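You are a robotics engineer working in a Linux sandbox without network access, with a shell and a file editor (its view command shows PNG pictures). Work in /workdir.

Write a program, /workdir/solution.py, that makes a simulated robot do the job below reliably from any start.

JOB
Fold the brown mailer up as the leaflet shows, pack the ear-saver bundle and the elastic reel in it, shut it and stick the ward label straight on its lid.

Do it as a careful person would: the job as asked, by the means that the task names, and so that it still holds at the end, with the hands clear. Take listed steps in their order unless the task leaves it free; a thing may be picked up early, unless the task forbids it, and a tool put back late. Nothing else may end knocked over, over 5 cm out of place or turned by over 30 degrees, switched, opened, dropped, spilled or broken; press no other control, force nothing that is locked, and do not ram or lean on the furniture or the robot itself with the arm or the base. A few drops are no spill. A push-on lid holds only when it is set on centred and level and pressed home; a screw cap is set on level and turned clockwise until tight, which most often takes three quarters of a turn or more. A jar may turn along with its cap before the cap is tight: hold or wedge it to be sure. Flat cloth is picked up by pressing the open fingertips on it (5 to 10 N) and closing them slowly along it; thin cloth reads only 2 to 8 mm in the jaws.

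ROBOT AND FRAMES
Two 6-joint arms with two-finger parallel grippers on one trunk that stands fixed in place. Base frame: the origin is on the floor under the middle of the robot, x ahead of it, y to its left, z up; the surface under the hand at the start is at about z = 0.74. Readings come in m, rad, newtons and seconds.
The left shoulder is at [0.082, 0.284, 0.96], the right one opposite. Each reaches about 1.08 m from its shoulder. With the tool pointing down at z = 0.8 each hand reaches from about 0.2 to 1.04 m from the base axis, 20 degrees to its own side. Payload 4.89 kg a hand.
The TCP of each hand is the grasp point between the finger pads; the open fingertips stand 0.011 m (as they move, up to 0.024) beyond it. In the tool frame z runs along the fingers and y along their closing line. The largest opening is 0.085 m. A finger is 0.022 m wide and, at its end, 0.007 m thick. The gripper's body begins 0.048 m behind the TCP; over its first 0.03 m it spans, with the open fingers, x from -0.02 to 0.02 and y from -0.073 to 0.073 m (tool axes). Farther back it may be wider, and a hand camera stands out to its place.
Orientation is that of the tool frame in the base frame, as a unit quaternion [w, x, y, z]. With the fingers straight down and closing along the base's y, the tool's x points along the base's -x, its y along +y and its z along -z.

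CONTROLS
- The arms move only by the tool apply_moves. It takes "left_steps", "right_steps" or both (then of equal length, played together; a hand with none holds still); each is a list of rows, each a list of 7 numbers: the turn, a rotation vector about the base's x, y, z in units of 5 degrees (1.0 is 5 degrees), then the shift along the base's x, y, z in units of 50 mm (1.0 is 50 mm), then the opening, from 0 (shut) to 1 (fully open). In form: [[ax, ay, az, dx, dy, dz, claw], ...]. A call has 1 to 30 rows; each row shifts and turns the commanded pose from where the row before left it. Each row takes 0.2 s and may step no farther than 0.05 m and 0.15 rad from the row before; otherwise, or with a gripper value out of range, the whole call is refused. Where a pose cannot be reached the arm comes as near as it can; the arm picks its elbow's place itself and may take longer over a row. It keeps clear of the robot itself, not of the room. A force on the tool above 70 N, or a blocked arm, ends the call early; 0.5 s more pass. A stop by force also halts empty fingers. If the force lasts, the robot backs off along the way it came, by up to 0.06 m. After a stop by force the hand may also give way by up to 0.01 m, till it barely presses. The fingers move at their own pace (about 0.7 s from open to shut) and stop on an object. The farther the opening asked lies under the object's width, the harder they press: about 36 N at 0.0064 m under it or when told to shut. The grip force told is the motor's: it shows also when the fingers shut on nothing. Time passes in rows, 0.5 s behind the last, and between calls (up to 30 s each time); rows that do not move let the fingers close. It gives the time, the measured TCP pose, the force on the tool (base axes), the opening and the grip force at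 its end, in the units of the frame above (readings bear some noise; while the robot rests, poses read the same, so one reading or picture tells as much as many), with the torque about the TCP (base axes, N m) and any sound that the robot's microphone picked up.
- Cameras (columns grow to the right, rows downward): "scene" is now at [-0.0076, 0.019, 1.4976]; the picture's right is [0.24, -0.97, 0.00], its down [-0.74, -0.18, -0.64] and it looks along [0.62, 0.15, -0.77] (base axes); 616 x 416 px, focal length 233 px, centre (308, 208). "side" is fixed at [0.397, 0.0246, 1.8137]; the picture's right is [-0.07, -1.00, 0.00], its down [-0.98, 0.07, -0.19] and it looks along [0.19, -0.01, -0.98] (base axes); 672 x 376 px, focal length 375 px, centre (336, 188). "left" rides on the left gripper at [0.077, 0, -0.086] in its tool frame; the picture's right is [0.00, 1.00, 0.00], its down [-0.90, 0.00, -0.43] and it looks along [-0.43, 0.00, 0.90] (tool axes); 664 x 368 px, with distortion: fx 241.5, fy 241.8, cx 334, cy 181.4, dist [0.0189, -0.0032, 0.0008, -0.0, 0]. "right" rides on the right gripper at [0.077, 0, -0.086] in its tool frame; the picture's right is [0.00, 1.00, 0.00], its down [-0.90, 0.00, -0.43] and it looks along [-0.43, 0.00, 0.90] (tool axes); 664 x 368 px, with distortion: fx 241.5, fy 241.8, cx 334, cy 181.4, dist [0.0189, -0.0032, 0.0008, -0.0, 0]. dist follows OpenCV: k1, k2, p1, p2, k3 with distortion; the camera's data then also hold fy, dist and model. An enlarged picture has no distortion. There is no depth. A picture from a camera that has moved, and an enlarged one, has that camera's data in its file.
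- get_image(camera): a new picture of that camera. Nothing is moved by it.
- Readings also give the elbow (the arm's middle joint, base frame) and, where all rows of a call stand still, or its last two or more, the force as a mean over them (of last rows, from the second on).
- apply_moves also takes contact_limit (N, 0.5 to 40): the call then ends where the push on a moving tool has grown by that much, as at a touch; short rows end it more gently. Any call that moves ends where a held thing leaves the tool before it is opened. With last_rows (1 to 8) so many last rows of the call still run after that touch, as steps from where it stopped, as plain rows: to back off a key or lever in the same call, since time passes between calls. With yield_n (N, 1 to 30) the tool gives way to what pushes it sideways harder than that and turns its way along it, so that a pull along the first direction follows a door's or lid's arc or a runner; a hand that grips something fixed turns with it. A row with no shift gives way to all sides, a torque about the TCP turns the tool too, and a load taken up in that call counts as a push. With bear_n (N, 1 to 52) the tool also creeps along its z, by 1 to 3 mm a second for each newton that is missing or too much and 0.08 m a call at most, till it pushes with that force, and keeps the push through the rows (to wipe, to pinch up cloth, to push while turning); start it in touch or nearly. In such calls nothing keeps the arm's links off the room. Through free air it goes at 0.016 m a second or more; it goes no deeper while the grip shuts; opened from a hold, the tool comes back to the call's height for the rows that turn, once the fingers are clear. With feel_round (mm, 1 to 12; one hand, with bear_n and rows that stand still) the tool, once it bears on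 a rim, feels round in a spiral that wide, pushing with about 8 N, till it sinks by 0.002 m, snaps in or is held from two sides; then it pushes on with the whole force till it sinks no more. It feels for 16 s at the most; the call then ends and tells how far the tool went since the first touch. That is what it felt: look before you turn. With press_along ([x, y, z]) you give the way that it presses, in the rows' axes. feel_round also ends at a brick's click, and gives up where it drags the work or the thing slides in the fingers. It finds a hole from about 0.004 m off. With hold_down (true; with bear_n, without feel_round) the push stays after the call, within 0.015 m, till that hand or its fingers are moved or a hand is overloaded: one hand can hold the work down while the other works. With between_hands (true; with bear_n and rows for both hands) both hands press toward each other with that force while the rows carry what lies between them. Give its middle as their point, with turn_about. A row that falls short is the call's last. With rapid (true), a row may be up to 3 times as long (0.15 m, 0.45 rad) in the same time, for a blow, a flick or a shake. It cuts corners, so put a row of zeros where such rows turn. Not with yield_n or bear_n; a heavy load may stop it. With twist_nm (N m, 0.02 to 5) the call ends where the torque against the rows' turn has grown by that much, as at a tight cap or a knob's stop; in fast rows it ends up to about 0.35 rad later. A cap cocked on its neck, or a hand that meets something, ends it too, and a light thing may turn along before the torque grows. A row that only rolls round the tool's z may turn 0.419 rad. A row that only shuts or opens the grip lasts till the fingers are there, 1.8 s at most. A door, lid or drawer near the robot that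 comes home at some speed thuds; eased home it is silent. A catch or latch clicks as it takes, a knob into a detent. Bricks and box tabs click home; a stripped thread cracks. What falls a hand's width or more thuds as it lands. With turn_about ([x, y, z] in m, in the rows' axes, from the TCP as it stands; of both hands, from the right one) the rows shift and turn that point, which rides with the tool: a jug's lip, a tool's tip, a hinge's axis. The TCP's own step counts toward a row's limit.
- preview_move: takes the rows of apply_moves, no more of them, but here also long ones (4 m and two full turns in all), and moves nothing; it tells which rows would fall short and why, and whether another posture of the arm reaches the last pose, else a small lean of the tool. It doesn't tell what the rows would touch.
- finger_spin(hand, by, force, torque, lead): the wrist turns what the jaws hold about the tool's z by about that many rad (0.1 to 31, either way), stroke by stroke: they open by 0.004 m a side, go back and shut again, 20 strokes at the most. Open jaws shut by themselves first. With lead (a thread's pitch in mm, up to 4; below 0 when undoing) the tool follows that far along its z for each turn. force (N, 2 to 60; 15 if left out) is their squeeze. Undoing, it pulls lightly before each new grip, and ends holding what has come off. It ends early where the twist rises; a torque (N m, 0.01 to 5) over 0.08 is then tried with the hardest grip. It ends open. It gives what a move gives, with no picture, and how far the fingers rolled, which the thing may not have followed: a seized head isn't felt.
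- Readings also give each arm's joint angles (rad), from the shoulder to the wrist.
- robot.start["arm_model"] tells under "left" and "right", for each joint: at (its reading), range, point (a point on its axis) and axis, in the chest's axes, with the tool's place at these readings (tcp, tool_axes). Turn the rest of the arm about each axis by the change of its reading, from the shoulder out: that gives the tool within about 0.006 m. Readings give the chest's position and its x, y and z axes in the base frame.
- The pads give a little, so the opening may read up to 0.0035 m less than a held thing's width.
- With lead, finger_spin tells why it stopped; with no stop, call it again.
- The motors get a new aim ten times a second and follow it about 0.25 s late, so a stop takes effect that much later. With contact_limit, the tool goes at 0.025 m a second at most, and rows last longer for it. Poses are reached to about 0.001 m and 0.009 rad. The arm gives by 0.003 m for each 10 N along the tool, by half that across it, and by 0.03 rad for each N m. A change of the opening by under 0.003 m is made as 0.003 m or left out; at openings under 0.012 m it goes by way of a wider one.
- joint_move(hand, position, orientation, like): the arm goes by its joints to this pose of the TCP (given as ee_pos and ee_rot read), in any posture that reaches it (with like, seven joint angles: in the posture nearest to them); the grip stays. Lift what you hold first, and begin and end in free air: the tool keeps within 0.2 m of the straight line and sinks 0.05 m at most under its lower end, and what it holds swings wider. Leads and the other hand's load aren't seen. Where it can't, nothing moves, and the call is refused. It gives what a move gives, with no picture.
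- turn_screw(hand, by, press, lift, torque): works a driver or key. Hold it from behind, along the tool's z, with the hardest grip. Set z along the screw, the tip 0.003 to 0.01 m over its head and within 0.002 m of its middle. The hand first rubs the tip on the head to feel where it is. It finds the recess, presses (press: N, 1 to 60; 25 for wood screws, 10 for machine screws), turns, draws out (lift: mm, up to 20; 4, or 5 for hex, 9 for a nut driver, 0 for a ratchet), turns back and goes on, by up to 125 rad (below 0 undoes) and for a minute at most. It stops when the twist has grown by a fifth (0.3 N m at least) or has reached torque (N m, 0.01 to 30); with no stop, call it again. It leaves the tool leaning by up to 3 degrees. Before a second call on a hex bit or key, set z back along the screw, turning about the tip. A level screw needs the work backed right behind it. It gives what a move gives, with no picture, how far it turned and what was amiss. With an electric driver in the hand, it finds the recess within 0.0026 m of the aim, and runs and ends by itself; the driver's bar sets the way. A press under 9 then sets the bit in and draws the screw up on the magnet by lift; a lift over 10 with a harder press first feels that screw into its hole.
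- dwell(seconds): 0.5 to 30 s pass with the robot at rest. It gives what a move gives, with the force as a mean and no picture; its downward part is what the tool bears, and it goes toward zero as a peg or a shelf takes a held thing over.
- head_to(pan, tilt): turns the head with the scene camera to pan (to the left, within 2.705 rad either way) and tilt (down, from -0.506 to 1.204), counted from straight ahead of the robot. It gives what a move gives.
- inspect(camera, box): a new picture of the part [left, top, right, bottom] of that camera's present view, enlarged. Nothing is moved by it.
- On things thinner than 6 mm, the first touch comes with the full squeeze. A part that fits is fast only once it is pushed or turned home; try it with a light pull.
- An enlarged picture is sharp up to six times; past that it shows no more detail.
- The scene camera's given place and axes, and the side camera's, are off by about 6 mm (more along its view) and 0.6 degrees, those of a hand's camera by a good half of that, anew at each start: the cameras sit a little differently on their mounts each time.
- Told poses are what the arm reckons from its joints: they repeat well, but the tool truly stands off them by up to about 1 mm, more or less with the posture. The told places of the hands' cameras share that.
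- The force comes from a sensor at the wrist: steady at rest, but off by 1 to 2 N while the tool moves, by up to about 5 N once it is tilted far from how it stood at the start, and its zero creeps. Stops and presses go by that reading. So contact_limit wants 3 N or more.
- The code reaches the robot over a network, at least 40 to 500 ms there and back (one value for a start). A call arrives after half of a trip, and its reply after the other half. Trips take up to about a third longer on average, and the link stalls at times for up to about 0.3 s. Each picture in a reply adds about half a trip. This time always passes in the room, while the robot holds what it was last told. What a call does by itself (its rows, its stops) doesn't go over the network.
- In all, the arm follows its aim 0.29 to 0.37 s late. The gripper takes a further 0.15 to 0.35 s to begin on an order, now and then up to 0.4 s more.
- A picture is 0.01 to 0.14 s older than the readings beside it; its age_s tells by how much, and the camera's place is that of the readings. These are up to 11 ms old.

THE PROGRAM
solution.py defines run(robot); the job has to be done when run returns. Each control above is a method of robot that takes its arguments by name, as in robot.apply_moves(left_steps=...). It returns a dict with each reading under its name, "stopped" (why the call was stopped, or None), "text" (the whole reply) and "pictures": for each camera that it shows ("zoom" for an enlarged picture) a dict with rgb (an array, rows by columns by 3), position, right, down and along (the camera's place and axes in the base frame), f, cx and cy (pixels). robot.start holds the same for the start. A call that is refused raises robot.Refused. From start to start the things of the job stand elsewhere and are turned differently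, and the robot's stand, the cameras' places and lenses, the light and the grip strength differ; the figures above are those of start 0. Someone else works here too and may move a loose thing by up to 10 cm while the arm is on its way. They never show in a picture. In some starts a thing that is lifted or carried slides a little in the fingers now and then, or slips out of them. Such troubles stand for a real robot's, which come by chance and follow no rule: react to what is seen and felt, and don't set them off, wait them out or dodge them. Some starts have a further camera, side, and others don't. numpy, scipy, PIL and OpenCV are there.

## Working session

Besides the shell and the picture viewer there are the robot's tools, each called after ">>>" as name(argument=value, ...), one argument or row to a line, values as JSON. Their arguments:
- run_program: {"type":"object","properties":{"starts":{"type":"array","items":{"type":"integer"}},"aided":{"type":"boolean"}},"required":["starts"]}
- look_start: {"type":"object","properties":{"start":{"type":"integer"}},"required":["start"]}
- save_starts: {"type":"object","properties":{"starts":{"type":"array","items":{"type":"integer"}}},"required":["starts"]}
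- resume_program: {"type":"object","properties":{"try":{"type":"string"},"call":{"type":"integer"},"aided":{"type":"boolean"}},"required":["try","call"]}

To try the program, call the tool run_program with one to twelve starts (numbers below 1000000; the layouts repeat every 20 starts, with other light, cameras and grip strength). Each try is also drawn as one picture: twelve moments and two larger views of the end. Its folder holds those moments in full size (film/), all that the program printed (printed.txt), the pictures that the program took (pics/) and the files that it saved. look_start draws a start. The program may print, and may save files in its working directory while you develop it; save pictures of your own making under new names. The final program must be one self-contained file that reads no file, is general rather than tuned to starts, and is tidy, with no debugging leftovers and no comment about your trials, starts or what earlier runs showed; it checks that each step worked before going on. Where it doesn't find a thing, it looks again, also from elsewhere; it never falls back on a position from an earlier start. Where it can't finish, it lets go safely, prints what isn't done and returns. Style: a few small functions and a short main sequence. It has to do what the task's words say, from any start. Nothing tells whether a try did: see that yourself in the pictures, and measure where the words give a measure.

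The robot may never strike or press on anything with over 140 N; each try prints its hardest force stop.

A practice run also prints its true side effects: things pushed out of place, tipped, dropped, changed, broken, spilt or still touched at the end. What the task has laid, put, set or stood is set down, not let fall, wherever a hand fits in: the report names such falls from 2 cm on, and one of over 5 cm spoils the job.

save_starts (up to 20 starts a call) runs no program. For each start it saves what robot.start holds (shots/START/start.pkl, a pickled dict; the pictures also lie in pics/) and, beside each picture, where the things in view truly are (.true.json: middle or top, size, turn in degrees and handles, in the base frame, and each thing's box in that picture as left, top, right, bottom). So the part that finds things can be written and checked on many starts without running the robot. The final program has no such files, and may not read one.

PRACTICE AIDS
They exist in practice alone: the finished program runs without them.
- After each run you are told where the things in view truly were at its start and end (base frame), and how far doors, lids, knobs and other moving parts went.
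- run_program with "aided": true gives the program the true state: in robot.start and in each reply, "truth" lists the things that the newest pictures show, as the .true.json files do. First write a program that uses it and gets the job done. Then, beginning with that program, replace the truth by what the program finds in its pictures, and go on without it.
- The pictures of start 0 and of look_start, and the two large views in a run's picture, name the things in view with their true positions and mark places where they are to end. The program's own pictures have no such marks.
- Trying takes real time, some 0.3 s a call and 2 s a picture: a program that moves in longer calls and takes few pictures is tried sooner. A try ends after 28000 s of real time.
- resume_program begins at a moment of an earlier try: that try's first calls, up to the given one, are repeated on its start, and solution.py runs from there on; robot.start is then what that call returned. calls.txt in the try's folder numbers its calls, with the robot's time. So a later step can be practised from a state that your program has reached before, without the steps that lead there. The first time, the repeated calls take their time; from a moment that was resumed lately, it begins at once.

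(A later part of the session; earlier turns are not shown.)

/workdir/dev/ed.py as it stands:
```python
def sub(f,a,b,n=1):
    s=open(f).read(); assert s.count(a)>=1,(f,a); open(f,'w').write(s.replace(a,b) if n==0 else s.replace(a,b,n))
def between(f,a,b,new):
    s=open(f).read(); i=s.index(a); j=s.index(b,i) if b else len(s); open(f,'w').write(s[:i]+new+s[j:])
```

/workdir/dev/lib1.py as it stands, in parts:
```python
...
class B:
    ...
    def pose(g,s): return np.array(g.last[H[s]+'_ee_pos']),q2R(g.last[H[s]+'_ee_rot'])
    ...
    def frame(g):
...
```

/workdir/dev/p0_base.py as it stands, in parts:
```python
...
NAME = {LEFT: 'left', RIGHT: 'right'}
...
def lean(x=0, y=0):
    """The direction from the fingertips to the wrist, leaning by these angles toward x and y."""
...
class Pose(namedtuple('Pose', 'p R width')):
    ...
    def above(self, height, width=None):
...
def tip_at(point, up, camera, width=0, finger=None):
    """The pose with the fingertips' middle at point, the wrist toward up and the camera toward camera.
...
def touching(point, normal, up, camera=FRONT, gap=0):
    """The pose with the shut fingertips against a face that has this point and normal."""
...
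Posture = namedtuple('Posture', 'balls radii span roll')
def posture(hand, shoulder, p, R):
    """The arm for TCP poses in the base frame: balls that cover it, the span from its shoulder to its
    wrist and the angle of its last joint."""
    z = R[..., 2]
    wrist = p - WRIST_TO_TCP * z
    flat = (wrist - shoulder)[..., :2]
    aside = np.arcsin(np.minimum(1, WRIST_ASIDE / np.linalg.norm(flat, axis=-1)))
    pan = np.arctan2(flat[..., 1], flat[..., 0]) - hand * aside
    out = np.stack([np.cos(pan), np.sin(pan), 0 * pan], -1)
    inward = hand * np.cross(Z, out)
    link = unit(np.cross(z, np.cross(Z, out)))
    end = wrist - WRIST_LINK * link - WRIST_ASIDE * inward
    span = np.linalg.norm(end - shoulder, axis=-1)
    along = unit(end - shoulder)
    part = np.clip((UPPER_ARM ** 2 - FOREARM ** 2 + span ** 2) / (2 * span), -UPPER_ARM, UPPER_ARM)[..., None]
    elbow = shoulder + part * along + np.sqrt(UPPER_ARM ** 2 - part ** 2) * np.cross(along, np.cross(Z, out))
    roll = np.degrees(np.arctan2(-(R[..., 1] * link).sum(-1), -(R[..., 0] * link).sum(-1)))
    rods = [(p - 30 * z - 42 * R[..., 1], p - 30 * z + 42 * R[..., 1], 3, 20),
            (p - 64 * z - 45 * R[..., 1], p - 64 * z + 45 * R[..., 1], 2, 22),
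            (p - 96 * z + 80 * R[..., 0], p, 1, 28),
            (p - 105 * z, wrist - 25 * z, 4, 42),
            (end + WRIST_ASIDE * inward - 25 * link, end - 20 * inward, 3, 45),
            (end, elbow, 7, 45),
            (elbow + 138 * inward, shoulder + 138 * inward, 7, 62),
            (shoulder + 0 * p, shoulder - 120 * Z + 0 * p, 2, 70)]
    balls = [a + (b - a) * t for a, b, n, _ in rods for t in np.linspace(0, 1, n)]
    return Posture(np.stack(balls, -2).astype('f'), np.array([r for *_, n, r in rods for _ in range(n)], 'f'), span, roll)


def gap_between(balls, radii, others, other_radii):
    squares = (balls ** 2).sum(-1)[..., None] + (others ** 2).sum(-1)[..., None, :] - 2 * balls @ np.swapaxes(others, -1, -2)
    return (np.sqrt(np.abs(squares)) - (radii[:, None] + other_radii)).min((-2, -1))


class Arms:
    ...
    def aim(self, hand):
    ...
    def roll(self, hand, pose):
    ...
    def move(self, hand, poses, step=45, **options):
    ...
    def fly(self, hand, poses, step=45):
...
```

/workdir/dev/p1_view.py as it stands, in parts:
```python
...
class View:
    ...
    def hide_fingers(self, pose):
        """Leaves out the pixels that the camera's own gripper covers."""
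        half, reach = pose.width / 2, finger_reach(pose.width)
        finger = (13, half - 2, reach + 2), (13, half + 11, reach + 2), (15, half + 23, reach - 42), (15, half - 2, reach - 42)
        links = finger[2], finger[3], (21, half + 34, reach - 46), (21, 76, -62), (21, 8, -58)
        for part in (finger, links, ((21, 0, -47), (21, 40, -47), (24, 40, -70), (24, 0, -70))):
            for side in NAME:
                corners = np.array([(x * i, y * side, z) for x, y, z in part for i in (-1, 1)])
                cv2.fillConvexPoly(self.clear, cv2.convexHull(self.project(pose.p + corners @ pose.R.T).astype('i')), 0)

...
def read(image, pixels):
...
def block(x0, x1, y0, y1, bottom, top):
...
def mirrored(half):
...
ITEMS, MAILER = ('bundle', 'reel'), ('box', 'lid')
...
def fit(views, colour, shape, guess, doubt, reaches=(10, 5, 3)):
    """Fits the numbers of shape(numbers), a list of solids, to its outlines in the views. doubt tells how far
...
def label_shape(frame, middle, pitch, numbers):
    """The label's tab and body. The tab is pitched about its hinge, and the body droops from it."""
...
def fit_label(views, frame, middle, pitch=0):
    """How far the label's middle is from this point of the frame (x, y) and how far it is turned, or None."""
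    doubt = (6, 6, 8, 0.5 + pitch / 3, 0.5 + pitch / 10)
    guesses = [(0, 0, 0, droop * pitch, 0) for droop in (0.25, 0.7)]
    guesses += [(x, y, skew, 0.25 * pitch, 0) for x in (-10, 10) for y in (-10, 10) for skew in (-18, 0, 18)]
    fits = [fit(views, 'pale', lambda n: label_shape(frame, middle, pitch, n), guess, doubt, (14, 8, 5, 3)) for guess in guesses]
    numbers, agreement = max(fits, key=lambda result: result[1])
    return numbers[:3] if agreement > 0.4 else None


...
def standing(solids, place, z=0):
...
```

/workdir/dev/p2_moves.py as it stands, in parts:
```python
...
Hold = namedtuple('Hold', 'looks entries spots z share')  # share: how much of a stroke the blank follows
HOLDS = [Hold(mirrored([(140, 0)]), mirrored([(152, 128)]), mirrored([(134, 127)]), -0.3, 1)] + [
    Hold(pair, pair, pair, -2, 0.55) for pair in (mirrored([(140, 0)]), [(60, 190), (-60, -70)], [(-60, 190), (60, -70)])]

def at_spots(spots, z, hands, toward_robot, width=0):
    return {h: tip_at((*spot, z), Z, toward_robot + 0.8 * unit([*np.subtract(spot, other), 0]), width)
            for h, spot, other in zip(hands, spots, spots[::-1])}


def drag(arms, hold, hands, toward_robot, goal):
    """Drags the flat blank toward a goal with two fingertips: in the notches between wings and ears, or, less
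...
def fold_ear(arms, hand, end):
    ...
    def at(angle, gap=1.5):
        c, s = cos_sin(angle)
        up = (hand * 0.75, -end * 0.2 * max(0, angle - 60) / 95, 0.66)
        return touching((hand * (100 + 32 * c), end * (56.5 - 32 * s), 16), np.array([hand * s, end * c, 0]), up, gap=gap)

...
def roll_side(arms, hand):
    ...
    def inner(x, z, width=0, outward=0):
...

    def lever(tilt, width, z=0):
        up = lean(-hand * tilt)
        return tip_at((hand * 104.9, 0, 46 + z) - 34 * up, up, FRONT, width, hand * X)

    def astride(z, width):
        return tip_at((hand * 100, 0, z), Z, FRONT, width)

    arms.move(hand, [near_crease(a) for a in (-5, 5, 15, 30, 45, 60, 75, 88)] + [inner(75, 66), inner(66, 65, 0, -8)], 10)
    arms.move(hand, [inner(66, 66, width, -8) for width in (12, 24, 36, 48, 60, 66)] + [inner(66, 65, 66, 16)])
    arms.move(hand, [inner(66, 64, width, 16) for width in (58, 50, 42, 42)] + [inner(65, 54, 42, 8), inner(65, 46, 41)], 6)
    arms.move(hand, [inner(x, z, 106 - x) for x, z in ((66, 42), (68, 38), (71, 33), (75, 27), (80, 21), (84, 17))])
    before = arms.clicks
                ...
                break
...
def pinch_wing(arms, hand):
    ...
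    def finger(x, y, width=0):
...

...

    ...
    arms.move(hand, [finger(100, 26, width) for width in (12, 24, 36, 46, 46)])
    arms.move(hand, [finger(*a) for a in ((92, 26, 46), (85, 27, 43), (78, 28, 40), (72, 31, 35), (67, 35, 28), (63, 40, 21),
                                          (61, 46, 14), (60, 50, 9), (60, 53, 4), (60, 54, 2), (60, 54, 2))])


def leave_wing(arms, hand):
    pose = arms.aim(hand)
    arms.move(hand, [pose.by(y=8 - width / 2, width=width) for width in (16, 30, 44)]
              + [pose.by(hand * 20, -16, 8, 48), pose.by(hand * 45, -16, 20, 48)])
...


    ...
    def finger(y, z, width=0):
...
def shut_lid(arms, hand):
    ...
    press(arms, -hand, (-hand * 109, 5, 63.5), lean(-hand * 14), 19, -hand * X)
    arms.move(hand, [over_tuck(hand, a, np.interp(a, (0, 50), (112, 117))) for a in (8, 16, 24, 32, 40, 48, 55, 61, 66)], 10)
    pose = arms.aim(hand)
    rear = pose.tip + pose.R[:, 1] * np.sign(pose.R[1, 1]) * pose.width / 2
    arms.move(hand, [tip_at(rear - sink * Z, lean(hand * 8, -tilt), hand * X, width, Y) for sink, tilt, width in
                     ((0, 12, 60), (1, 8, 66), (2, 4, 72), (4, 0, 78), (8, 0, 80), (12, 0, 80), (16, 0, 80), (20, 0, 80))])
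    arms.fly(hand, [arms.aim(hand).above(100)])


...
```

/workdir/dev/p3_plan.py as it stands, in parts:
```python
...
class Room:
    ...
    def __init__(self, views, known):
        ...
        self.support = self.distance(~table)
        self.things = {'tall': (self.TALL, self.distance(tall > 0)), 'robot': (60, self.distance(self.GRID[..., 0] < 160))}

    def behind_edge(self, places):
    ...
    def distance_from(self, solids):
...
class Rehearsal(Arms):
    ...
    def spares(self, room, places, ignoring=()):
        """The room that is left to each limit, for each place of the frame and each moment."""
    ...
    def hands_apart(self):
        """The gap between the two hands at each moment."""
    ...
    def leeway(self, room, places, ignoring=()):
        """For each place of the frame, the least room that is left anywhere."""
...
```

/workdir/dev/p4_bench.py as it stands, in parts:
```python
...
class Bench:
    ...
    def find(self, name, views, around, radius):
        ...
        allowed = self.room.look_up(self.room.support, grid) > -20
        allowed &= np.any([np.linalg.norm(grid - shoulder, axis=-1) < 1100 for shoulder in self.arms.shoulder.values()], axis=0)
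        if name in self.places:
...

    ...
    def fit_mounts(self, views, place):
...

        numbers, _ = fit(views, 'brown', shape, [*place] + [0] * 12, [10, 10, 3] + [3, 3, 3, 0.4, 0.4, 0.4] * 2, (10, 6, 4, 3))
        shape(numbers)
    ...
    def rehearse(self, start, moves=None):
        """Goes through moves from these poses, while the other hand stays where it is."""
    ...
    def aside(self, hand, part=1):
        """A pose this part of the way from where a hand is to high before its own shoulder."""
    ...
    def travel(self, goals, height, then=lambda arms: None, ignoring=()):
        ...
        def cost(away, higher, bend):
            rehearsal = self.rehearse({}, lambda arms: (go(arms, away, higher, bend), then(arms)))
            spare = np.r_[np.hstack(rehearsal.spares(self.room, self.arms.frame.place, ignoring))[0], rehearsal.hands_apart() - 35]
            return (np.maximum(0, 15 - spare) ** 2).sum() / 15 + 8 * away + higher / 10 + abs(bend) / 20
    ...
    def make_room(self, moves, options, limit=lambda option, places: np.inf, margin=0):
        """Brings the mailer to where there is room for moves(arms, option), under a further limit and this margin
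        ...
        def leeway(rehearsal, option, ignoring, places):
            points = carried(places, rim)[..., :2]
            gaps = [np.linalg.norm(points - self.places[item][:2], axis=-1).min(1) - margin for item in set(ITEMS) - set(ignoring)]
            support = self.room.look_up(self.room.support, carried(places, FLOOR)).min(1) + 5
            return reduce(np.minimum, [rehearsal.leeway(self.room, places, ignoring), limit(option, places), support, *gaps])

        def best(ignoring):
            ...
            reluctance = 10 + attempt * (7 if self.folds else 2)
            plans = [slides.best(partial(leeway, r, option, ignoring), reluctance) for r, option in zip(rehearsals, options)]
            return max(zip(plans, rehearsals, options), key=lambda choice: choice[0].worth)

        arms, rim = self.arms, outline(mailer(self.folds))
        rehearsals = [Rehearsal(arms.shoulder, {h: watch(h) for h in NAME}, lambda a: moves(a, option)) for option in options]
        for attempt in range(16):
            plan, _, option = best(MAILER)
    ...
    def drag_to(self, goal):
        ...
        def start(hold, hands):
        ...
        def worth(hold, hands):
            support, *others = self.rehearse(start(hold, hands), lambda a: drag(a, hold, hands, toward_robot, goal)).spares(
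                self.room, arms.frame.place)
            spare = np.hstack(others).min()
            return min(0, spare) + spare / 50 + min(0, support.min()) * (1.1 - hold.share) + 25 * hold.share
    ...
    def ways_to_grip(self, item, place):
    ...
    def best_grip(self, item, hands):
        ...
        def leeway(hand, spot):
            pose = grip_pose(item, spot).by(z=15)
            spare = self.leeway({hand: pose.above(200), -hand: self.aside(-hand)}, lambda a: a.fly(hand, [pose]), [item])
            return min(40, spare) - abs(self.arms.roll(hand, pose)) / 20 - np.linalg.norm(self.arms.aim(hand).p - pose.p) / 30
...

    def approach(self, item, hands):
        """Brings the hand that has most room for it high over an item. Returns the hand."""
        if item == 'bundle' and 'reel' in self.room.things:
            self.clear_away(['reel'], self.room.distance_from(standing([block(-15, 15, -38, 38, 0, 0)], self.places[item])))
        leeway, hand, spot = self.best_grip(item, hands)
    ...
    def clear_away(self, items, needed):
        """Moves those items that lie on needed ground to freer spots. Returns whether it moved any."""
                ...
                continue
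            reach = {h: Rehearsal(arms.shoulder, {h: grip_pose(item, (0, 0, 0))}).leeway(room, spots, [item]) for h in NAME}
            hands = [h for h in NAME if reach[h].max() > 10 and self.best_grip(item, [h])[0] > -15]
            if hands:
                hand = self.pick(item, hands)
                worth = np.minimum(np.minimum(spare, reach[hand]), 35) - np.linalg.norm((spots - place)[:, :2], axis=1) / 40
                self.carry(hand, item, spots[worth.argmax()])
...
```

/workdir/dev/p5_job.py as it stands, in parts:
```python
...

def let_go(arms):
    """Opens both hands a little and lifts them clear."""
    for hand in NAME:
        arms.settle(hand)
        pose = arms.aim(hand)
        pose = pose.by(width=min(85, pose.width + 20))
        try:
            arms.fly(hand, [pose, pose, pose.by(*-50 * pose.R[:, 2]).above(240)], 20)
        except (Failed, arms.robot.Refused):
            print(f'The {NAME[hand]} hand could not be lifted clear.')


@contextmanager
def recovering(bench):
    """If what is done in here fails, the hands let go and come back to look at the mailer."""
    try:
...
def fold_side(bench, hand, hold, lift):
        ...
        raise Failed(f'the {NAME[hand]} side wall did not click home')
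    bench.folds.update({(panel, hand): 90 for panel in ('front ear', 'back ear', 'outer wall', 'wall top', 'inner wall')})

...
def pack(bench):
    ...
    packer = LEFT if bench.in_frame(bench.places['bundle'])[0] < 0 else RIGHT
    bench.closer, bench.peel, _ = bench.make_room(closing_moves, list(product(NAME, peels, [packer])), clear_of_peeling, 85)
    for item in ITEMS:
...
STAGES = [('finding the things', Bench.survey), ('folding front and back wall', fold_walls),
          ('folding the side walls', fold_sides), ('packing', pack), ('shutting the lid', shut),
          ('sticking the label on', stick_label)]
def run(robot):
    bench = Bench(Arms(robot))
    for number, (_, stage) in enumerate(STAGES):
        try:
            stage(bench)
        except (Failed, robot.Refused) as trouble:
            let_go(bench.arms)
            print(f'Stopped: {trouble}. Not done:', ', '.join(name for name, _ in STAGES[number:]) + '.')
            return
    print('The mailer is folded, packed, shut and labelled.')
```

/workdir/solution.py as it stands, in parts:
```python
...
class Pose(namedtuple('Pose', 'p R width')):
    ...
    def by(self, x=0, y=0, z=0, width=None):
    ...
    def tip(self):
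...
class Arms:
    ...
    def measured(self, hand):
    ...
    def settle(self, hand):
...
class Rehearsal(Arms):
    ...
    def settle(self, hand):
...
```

View /workdir/runs/069_start333/film.png

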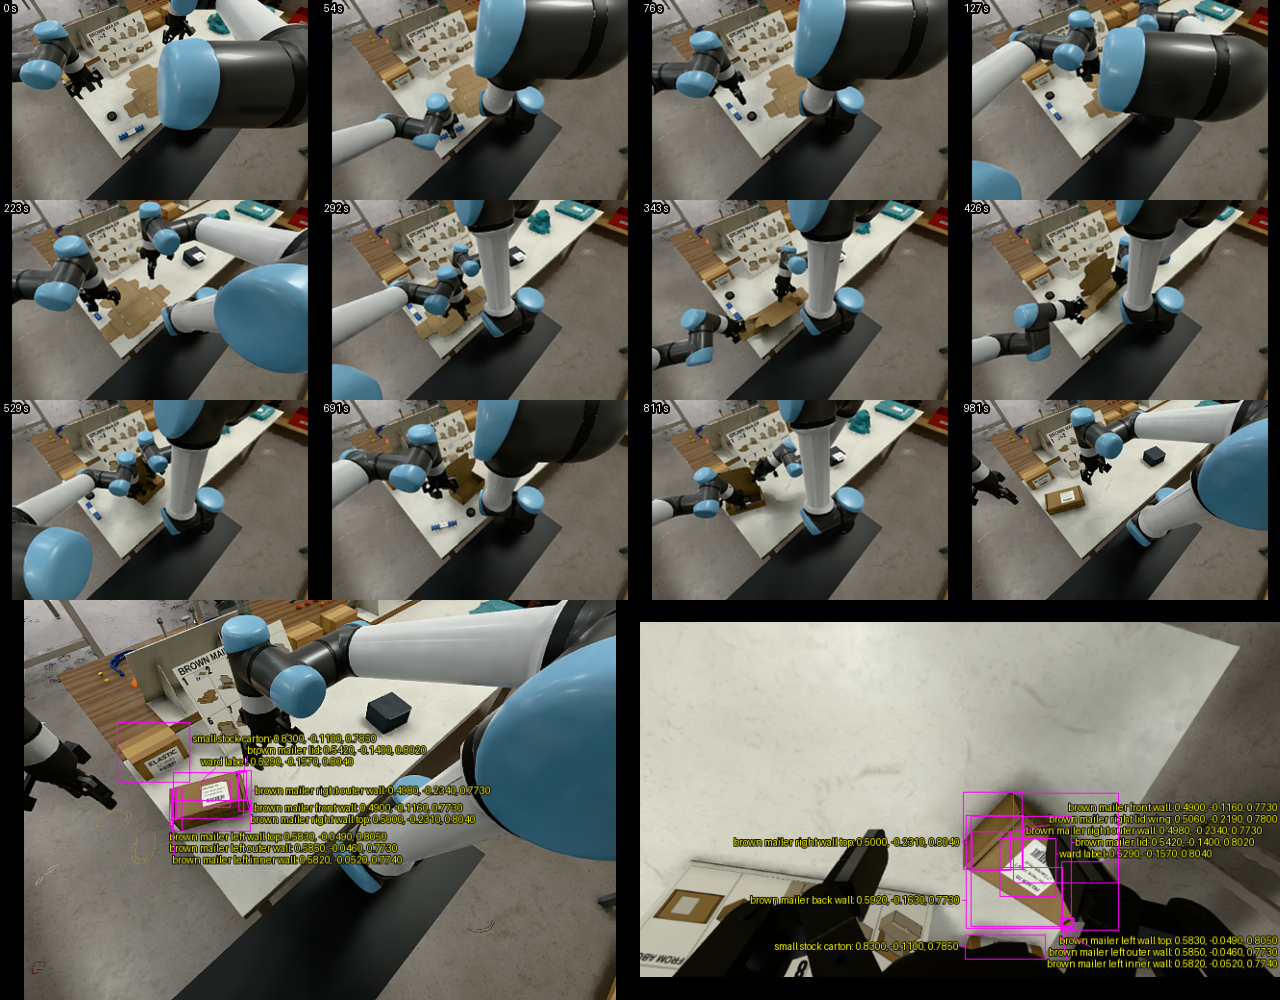

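```bash
cd /workdir/dev; python - <<'E'
from ed import *
f='p0_base.py'
sub(f,"""    return Posture(np.stack(balls, -2).astype('f'), np.array([r for *_, n, r in rods for _ in range(n)], 'f'), span, roll)""",
"""    radii = [radius for *_, n, radius in rods for _ in range(n)]
    return Posture(np.stack(balls, -2).astype('f'), np.array(radii, 'f'), span, roll)""")
sub(f,"""(others ** 2).sum(-1)[..., None, :] - 2 * balls @ np.swapaxes(others, -1, -2)""","""(others ** 2).sum(-1)[..., None, :]
    squares -= 2 * balls @ np.swapaxes(others, -1, -2)""")
f='p1_view.py'
sub(f,"""finger = (13, half - 2, reach + 2), (13, half + 11, reach + 2), (15, half + 23, reach - 42), (15, half - 2, reach - 42)""",
"""finger = ((13, half - 2, reach + 2), (13, half + 11, reach + 2),
                  (15, half + 23, reach - 42), (15, half - 2, reach - 42))""")
sub(f,"""    fits = [fit(views, 'pale', lambda n: label_shape(frame, middle, pitch, n), guess, doubt, (14, 8, 5, 3)) for guess in guesses]""",
"""    shape = partial(label_shape, frame, middle, pitch)
    fits = [fit(views, 'pale', shape, guess, doubt, (14, 8, 5, 3)) for guess in guesses]""")
f='p2_moves.py'
between(f,"HOLDS = [","\n\ndef at_spots","""IN_NOTCHES = Hold(mirrored([(140, 0)]), mirrored([(152, 128)]), mirrored([(134, 127)]), -0.3, 1)
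ON_CARD = [mirrored([(140, 0)]), [(60, 190), (-60, -70)], [(-60, 190), (60, -70)]]
HOLDS = [IN_NOTCHES] + [Hold(pair, pair, pair, -2, 0.55) for pair in ON_CARD]
""")
sub(f,"""        return touching((hand * (100 + 32 * c), end * (56.5 - 32 * s), 16), np.array([hand * s, end * c, 0]), up, gap=gap)""",
"""        point, normal = (hand * (100 + 32 * c), end * (56.5 - 32 * s), 16), np.array([hand * s, end * c, 0])
        return touching(point, normal, up, gap=gap)""")
sub(f,"""75, 88)] + [inner(75, 66), inner(66, 65, 0, -8)], 10)""","""75, 88)]
              + [inner(75, 66), inner(66, 65, 0, -8)], 10)""")
sub(f,"""(58, 50, 42, 42)] + [inner(65, 54""","""(58, 50, 42, 42)]
              + [inner(65, 54""")
between(f,"    arms.move(hand, [finger(*a) for a in ((92, 26, 46)","\n\ndef leave_wing","""    pinching = ((92, 26, 46), (85, 27, 43), (78, 28, 40), (72, 31, 35), (67, 35, 28), (63, 40, 21), (61, 46, 14),
                (60, 50, 9), (60, 53, 4), (60, 54, 2), (60, 54, 2))
    arms.move(hand, [finger(*step) for step in pinching])
""")
sub(f,"""(112, 117))) for a in (8, 16,""","""(112, 117)))
                     for a in (8, 16,""")
between(f,"    arms.move(hand, [tip_at(rear - sink * Z","    arms.fly(hand, [arms.aim(hand).above(100)])","""    pushing = (0, 12, 60), (1, 8, 66), (2, 4, 72), (4, 0, 78), (8, 0, 80), (12, 0, 80), (16, 0, 80), (20, 0, 80)
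    arms.move(hand, [tip_at(rear - sink * Z, lean(hand * 8, -tilt), hand * X, width, Y)
                     for sink, tilt, width in pushing])
""")
sub('p3_plan.py',"""self.distance(tall > 0)), 'robot'""","""self.distance(tall > 0)),
                       'robot'""")
f='p4_bench.py'
sub(f,"""        allowed &= np.any([np.linalg.norm(grid - shoulder, axis=-1) < 1100 for shoulder in self.arms.shoulder.values()], axis=0)""",
"""        allowed &= np.any([np.linalg.norm(grid - self.arms.shoulder[h], axis=-1) < 1100 for h in NAME], axis=0)""")
sub(f,"""        numbers, _ = fit(views, 'brown', shape, [*place] + [0] * 12, [10, 10, 3] + [3, 3, 3, 0.4, 0.4, 0.4] * 2, (10, 6, 4, 3))""",
"""        doubt = [10, 10, 3] + [3, 3, 3, 0.4, 0.4, 0.4] * 2
        numbers, _ = fit(views, 'brown', shape, [*place] + [0] * 12, doubt, (10, 6, 4, 3))""")
sub(f,"""            spare = np.r_[np.hstack(rehearsal.spares(self.room, self.arms.frame.place, ignoring))[0], rehearsal.hands_apart() - 35]""",
"""            spare = np.hstack(rehearsal.spares(self.room, self.arms.frame.place, ignoring))[0]
            spare = np.r_[spare, rehearsal.hands_apart() - 35]""")
sub(f,""".min(1) - margin for item in set(ITEMS)""",""".min(1) - margin
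                    for item in set(ITEMS)""")
sub(f,"""            return reduce(np.minimum, [rehearsal.leeway(self.room, places, ignoring), limit(option, places), support, *gaps])""",
"""            for_arms = rehearsal.leeway(self.room, places, ignoring)
            return reduce(np.minimum, [for_arms, limit(option, places), support, *gaps])""")
sub(f,"""reluctance) for r, option in zip""","""reluctance)
                     for r, option in zip""")
sub(f,"""lambda a: moves(a, option)) for option in options]""","""lambda a: moves(a, option))
                      for option in options]""")
between(f,"            support, *others = self.rehearse(start(hold, hands)","            spare = np.hstack(others)","""            rehearsal = self.rehearse(start(hold, hands), lambda a: drag(a, hold, hands, toward_robot, goal))
            support, *others = rehearsal.spares(self.room, arms.frame.place)
""")
between(f,"            spare = self.leeway({hand: pose.above(200)","\n    def approach",'''            start = {hand: pose.above(200), -hand: self.aside(-hand)}
            spare = self.leeway(start, lambda arms: arms.fly(hand, [pose]), [item])
            distance = np.linalg.norm(self.arms.aim(hand).p - pose.p)
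            return min(40, spare) - abs(self.arms.roll(hand, pose)) / 20 - distance / 30

        spots = self.ways_to_grip(item, self.places[item])
        return max((leeway(hand, spot), hand, tuple(spot)) for hand in hands for spot in spots)
''')
sub(f,"""            self.clear_away(['reel'], self.room.distance_from(standing([block(-15, 15, -38, 38, 0, 0)], self.places[item])))""",
"""            fingers = standing([block(-15, 15, -38, 38, 0, 0)], self.places[item])
            self.clear_away(['reel'], self.room.distance_from(fingers))""")
sub(f,""".leeway(room, spots, [item]) for h in NAME}""",""".leeway(room, spots, [item])
                     for h in NAME}""")
sub(f,"""                worth = np.minimum(np.minimum(spare, reach[hand]), 35) - np.linalg.norm((spots - place)[:, :2], axis=1) / 40""",
"""                distances = np.linalg.norm((spots - place)[:, :2], axis=1)
                worth = np.minimum(np.minimum(spare, reach[hand]), 35) - distances / 40""")
f='p5_job.py'
sub(f,"""    bench.folds.update({(panel, hand): 90 for panel in ('front ear', 'back ear', 'outer wall', 'wall top', 'inner wall')})""",
"""    for panel in ('front ear', 'back ear', 'outer wall', 'wall top', 'inner wall'):
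        bench.folds[panel, hand] = 90""")
sub(f,"""    bench.closer, bench.peel, _ = bench.make_room(closing_moves, list(product(NAME, peels, [packer])), clear_of_peeling, 85)""",
"""    options = list(product(NAME, peels, [packer]))
    bench.closer, bench.peel, _ = bench.make_room(closing_moves, options, clear_of_peeling, 85)""")
sub(f,"""    for number, (_, stage) in enumerate(STAGES):
""","""    for number, (name, stage) in enumerate(STAGES):
""")
sub(f,"""', '.join(name for name, _ in STAGES[number:]) + '.')
            return
""","""', '.join(left for left, _ in STAGES[number:]) + '.')
            return
        print(f'Done: {name}.')
""")
E
cat > mkf <<'E'
#!/bin/bash
# final build (no wrapper)
cd /workdir/dev; cat p0_base.py p1_view.py p2_moves.py p3_plan.py p4_bench.py p5_job.py > ../solution.py; python -m py_compile ../solution.py
E
chmod +x mkf; ./mkf; python lint.py; awk 'length>120{print FILENAME":"FNR}' p?_*.py; grep -n "#" ../solution.py | grep -v "# -----" | cut -c1-140; grep -n -B3 -A2 "# -----" ../solution.py | awk -F'[-:]' '{print ($0 ~ /^[0-9]+-$/) ? "_" : ($0 ~ /# ----/ ? "H" : ($0=="--" ? "|" : "x"))}' | tr -d '\n'; echo
cat > t22.py <<'E'
import numpy as np
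def env(d):
    g={}; exec(''.join(open(f'{d}/{f}.py').read() for f in('p0_base','p1_view','p2_moves','p3_plan','p4_bench','p5_job')),g); return g
A,B=env('/workdir/dev'),env('/workdir/dev/bak069'); SH={h:np.array([60,-420*h,960.]) for h in (-1,1)}
for name,o in (('wall_moves',1),('side_moves',-1),('closing_moves',(-1,(1,1,24),-1))):
    r=[g['Rehearsal'](SH,{h:g['watch'](h) for h in SH},lambda a:g[name](a,o)) for g in (A,B)]
    print(name,len(r[0].moments)==len(r[1].moments),max(np.abs(a[h].p-b[h].p).max()+abs(a[h].width-b[h].width) for a,b in zip(r[0].moments,r[1].moments) for h in SH),np.abs(r[0].hands_apart()-r[1].hands_apart()).max())
E
python t22.py
```

```text
once: ['numpy', 'run']
force {'hand'}
settle {'hand'}
wait {'seconds'}
long Counter({120: 4}) 1857
615:Hold = namedtuple('Hold', 'looks entries spots z share')  # share: how much of a stroke the blank follows
836:GRIPS = {'bundle': (26, 54, 10), 'reel': (54, 80, 6)}  # width, opening and height of the fingertips
839:PLAY = {'bundle': (8, 12, 10), 'reel': (45, 25, 90)}  # how far an item may lie from its place in the box
x__H_x|x__H_x|x__H_x|x__H_x|x__H_x|x__H_x|x__H_x|x__H_x|x__H_x|x__H_x|x__H_x|x__H_x|x__H_x|x__H_x|x__H_x
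wall_moves True 0.0 0.0
side_moves True 0.0 0.0
closing_moves True 0.0 0.0
```

```bash
cd /workdir/dev; python - <<'E'
from ed import *
between('p5_job.py',"def let_go(arms)","@contextmanager",'''def let_go(arms):
    """Sets down what a hand carries, opens both hands a little and lifts them clear."""
    for hand in NAME:
        try:
            arms.settle(hand)
            pose = arms.aim(hand)
            if arms.measured(hand).width > max(15, pose.width + 2):
                arms.move(hand, [pose.by(z=5 - pose.tip[2])], 10, contact_limit=4)
            pose = arms.aim(hand).by(width=min(85, pose.width + 20))
            arms.fly(hand, [pose, pose, pose.by(*-50 * pose.R[:, 2]).above(240)], 20)
        except (Failed, arms.robot.Refused):
            print(f'The {NAME[hand]} hand could not be lifted clear.')


''')
sub('p5_job.py',"        except (Failed, robot.Refused) as trouble:","        except Exception as trouble:")
E
./mkf; tail -22 ../solution.py; md5sum ../solution.py; cp ../solution.py final_v1.py
```

```text
    bench.measure(NAME, 'lid')
    off = fit_label(views, arms.frame, LABEL_ON_LID)
    if off is None or abs(off[2]) > 5:
        raise Failed('the label does not lie straight on the lid')


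STAGES = [('finding the things', Bench.survey), ('folding front and back wall', fold_walls),
          ('folding the side walls', fold_sides), ('packing', pack), ('shutting the lid', shut),
          ('sticking the label on', stick_label)]


def run(robot):
    bench = Bench(Arms(robot))
    for number, (name, stage) in enumerate(STAGES):
        try:
            stage(bench)
        except Exception as trouble:
            let_go(bench.arms)
            print(f'Stopped: {trouble}. Not done:', ', '.join(left for left, _ in STAGES[number:]) + '.')
            return
        print(f'Done: {name}.')
    print('The mailer is folded, packed, shut and labelled.')
777629c3fabc8c209fb2726a34d4a7d1  ../solution.py
```

>>> run_program(
  starts=[1001,1002,1003,1004,1005,1007,1008,1009,1011,1026],
)

```text
start 1001: the program ran to its end; ended at 584 s after 261 calls; force stops 0; side effects: none; picture: runs/070_start1001/film.png
truly, at the start (base frame, m): brown mailer middle [0.606, -0.133, 0.741], turned -45.0 degrees; ear-saver bundle middle [0.463, 0.136, 0.749], turned -53.0 degrees; brown mailer inside top [0.609, -0.13, 0.743], turned -45.0 degrees; elastic reel middle [0.637, 0.224, 0.749], turned 166.0 degrees; ward label middle [0.874, -0.199, 0.815], turned -75.0 degrees; brown mailer right front ear middle [0.633, -0.283, 0.741], turned to -0.0 degrees (shut 90.0, open 0.0); brown mailer right inner wall middle [0.75, -0.278, 0.741], turned to 0.0 degrees (shut 90.0, open 0.0); brown mailer right wall top middle [0.726, -0.254, 0.741], turned to 0.0 degrees (shut 90.0, open 0.0); brown mailer right outer wall middle [0.702, -0.229, 0.741], turned to -0.0 degrees (shut 90.0, open 0.0); brown mailer right back ear middle [0.756, -0.161, 0.741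], turned to 0.0 degrees (shut 90.0, open 0.0); brown mailer left lid wing middle [0.649, 0.072, 0.741], turned to 0.0 degrees (shut 90.0, open 0.0); brown mailer front wall middle [0.544, -0.195, 0.741], turned to 0.0 degrees (shut 90.0, open 0.0); brown mailer left back ear middle [0.58, 0.016, 0.741], turned to 0.0 degrees (shut 90.0, open 0.0); brown mailer left inner wall middle [0.463, 0.012, 0.741], turned to 0.0 degrees (shut 90.0, open 0.0); brown mailer left wall top middle [0.487, -0.013, 0.741], turned to 0.0 degrees (shut 90.0, open 0.0); brown mailer left outer wall middle [0.511, -0.037, 0.741], turned to -0.0 degrees (shut 90.0, open 0.0)
truly, at the end (base frame, m): brown mailer middle [0.635, -0.138, 0.741], turned -59.0 degrees; ear-saver bundle middle [0.61, -0.151, 0.752], turned -60.0 degrees; brown mailer inside top [0.638, -0.136, 0.743], turned -59.0 degrees; elastic reel middle [0.651, -0.128, 0.752], turned -162.0 degrees; ward label middle [0.642, -0.157, 0.804], turned -60.0 degrees; brown mailer left wall top middle [0.583, -0.052, 0.804], turned to 91.9 degrees (shut 90.0, open 0.0); brown mailer right wall top middle [0.686, -0.225, 0.804], turned to 93.2 degrees (shut 90.0, open 0.0); brown mailer left front ear middle [0.556, -0.069, 0.772], turned to 89.5 degrees (shut 90.0, open 0.0); brown mailer right front ear middle [0.659, -0.241, 0.772], turned to 89.5 degrees (shut 90.0, open 0.0); brown mailer left outer wall middle [0.582, -0.049, 0.773], turned to 89.6 degrees (shut 90.0, open 0.0); brown mailer right outer wall middle [0.688, -0.227, 0.773], turned to 89.6 degrees (shut 90.0, open 0.0); brown mailer left lid wing middle [0.591, -0.063, 0.78], turned to 103.2 degrees (shut 90.0, open 0.0); brown mailer left inner wall middle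 [0.585, -0.056, 0.773], turned to 87.5 degrees (shut 90.0, open 0.0); brown mailer right lid wing middle [0.68, -0.212, 0.78], turned to 103.2 degrees (shut 90.0, open 0.0); brown mailer right inner wall middle [0.684, -0.221, 0.773], turned to 86.2 degrees (shut 90.0, open 0.0); brown mailer left back ear middle [0.61, -0.037, 0.771], turned to 89.5 degrees (shut 90.0, open 0.0)
truly, parts that move: brown mailer right front ear turns from 90 (shut) to 0 (open) degrees: -0 at the start, -0.1 to 157.7 on the way, 89.5 at the end; brown mailer right inner wall turns from 90 (shut) to 0 (open) degrees: 0 at the start, 0 to 99.8 on the way, 86.2 at the end; brown mailer right wall top turns from 90 (shut) to 0 (open) degrees: 0 at the start, -0.9 to 98.9 on the way, 93.2 at the end; brown mailer right outer wall turns from 90 (shut) to 0 (open) degrees: -0 at the start, -0 to 90.4 on the way, 89.6 at the end; brown mailer right back ear turns from 90 (shut) to 0 (open) degrees: 0 at the start, -61.2 to 157.6 on the way, 89.5 at the end; brown mailer left lid wing turns from 90 (shut) to 0 (open) degrees: 0 at the start, 0 to 172 on the way, 103.2 at the end; brown mailer front wall turns from 90 (shut) to 0 (open) degrees: 0 at the start, 0 to 134.2 on the way, 89.4 at the end; brown mailer left back ear turns from 90 (shut) to 0 (open) degrees: 0 at the start, -61.2 to 155.4 on the way, 89.5 at the end
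Done: finding the things.
Done: folding front and back wall.
Done: folding the side walls.
Done: packing.
Done: shutting the lid.
Done: sticking the label on.
The mailer is folded, packed, shut and labelled.

start 1002: the program ran to its end; ended at 578 s after 262 calls; force stops 0; side effects: none; picture: runs/070_start1002/film.png
truly, at the start (base frame, m): brown mailer middle [0.617, -0.036, 0.741], turned 25.0 degrees; ear-saver bundle middle [0.781, 0.238, 0.749], turned 101.0 degrees; brown mailer inside top [0.616, -0.032, 0.743], turned 25.0 degrees; elastic reel middle [0.634, 0.296, 0.749], turned -39.0 degrees; ward label middle [0.732, -0.345, 0.815], turned -116.0 degrees; brown mailer tuck flap middle [0.51, 0.198, 0.741], turned to -0.0 degrees (shut 90.0, open 0.0); brown mailer lid middle [0.545, 0.123, 0.741], turned to -0.0 degrees (shut 90.0, open 0.0); brown mailer right lid wing middle [0.649, 0.171, 0.741], turned to 0.0 degrees (shut 90.0, open 0.0); brown mailer back wall middle [0.581, 0.044, 0.741], turned to -0.0 degrees (shut 90.0, open 0.0); brown mailer left lid wing middle [0.44, 0.075, 0.741], turned to 0.0 degrees (shut 90.0, open 0.0); brown mailer right back ear middle [0.695, 0.095, 0.741], turned to 0.0 degrees (shut 90.0, open 0.0); label feeder middle [0.776, -0.366, 0.777], turned -116.0 degrees; brown mailer left back ear middle [0.468, -0.009, 0.741], turned to 0.0 degrees (shut 90.0, open 0.0); brown mailer front wall middle [0.654, -0.116, 0.741], turned to 0.0 degrees (shut 90.0, open 0.0); brown mailer left front ear middle [0.54, -0.167, 0.741], turned to -0.0 degrees (shut 90.0, open 0.0); brown mailer right outer wall middle [0.74, 0.02, 0.741], turned to -0.0 degrees (shut 90.0, open 0.0)
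truly, at the end (base frame, m): brown mailer middle [0.546, -0.042, 0.741], turned -92.0 degrees; ear-saver bundle middle [0.52, -0.039, 0.752], turned 87.0 degrees; brown mailer inside top [0.55, -0.043, 0.743], turned -92.0 degrees; elastic reel middle [0.567, -0.043, 0.752], turned -42.0 degrees; ward label middle [0.544, -0.06, 0.804], turned -92.0 degrees; brown mailer left wall top middle [0.551, 0.058, 0.804], turned to 92.0 degrees (shut 90.0, open 0.0); brown mailer right wall top middle [0.542, -0.142, 0.804], turned to 93.7 degrees (shut 90.0, open 0.0); brown mailer left front ear middle [0.519, 0.059, 0.772], turned to 89.5 degrees (shut 90.0, open 0.0); brown mailer right front ear middle [0.511, -0.141, 0.772], turned to 89.5 degrees (shut 90.0, open 0.0); brown mailer left outer wall middle [0.551, 0.061, 0.773], turned to 89.6 degrees (shut 90.0, open 0.0); brown mailer right outer wall middle [0.542, -0.146, 0.773], turned to 89.6 degrees (shut 90.0, open 0.0); brown mailer left lid wing middle [0.551, 0.044, 0.78], turned to 103.2 degrees (shut 90.0, open 0.0); brown mailer right lid wing middle [0.544, -0.129, 0.78], turned to 103.2 degrees (shut 90.0, open 0.0); brown mailer left inner wall middle [0.55, 0.054, 0.773], turned to 87.3 degrees (shut 90.0, open 0.0); brown mailer right inner wall middle [0.542, -0.139, 0.773], turned to 85.7 degrees (shut 90.0, open 0.0); brown mailer left back ear middle [0.582, 0.056, 0.771], turned to 89.5 degrees (shut 90.0, open 0.0)
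truly, parts that move: brown mailer tuck flap turns from 90 (shut) to 0 (open) degrees: -0 at the start, -0 to 112.8 on the way, 88.1 at the end; brown mailer lid turns from 90 (shut) to 0 (open) degrees: -0 at the start, -1.5 to 91.5 on the way, 91.5 at the end; brown mailer right lid wing turns from 90 (shut) to 0 (open) degrees: 0 at the start, 0 to 172 on the way, 103.2 at the end; brown mailer back wall turns from 90 (shut) to 0 (open) degrees: -0 at the start, -0.1 to 156.5 on the way, 90.9 at the end; brown mailer left lid wing turns from 90 (shut) to 0 (open) degrees: 0 at the start, 0 to 172 on the way, 103.2 at the end; brown mailer right back ear turns from 90 (shut) to 0 (open) degrees: 0 at the start, -60 to 151.1 on the way, 89.5 at the end; brown mailer left back ear turns from 90 (shut) to 0 (open) degrees: 0 at the start, -60 to 156.1 on the way, 89.5 at the end; brown mailer front wall turns from 90 (shut) to 0 (open) degrees: 0 at the start, 0 to 135.2 on the way, 89.4 at the end
Done: finding the things.
Done: folding front and back wall.
Done: folding the side walls.
Done: packing.
Done: shutting the lid.
Done: sticking the label on.
The mailer is folded, packed, shut and labelled.

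start 1003: the program ran to its end; ended at 612 s after 219 calls; force stops 1, the hardest at 96 N; side effects: sp mailer right side is still touched; ear-saver bundle was let fall 5 cm into its place; picture: runs/070_start1003/film.png
truly, at the start (base frame, m): brown mailer middle [0.332, -0.404, 0.741], turned -76.0 degrees; ear-saver bundle middle [0.3, -0.061, 0.749], turned -128.0 degrees; brown mailer inside top [0.336, -0.403, 0.743], turned -76.0 degrees; elastic reel middle [0.514, -0.084, 0.749], turned -74.0 degrees; ward label middle [0.501, -0.752, 0.815], turned -54.0 degrees; brown mailer right back ear middle [0.447, -0.504, 0.741], turned to 0.0 degrees (shut 90.0, open 0.0); brown mailer right outer wall middle [0.365, -0.535, 0.741], turned to -0.0 degrees (shut 90.0, open 0.0); brown mailer back wall middle [0.417, -0.382, 0.741], turned to -0.0 degrees (shut 90.0, open 0.0); brown mailer right lid wing middle [0.53, -0.472, 0.741], turned to 0.0 degrees (shut 90.0, open 0.0); brown mailer right wall top middle [0.374, -0.569, 0.741], turned to 0.0 degrees (shut 90.0, open 0.0); brown mailer right inner wall middle [0.383, -0.602, 0.741], turned to 0.0 degrees (shut 90.0, open 0.0); brown mailer lid middle [0.501, -0.361, 0.741], turned to -0.0 degrees (shut 90.0, open 0.0); brown mailer right front ear middle [0.279, -0.547, 0.741], turned to -0.0 degrees (shut 90.0, open 0.0); small stock carton middle [0.83, -0.06, 0.785], turned -90.0 degrees; brown mailer front wall middle [0.247, -0.426, 0.741], turned to 0.0 degrees (shut 90.0, open 0.0); brown mailer tuck flap middle [0.581, -0.34, 0.741], turned to -0.0 degrees (shut 90.0, open 0.0)
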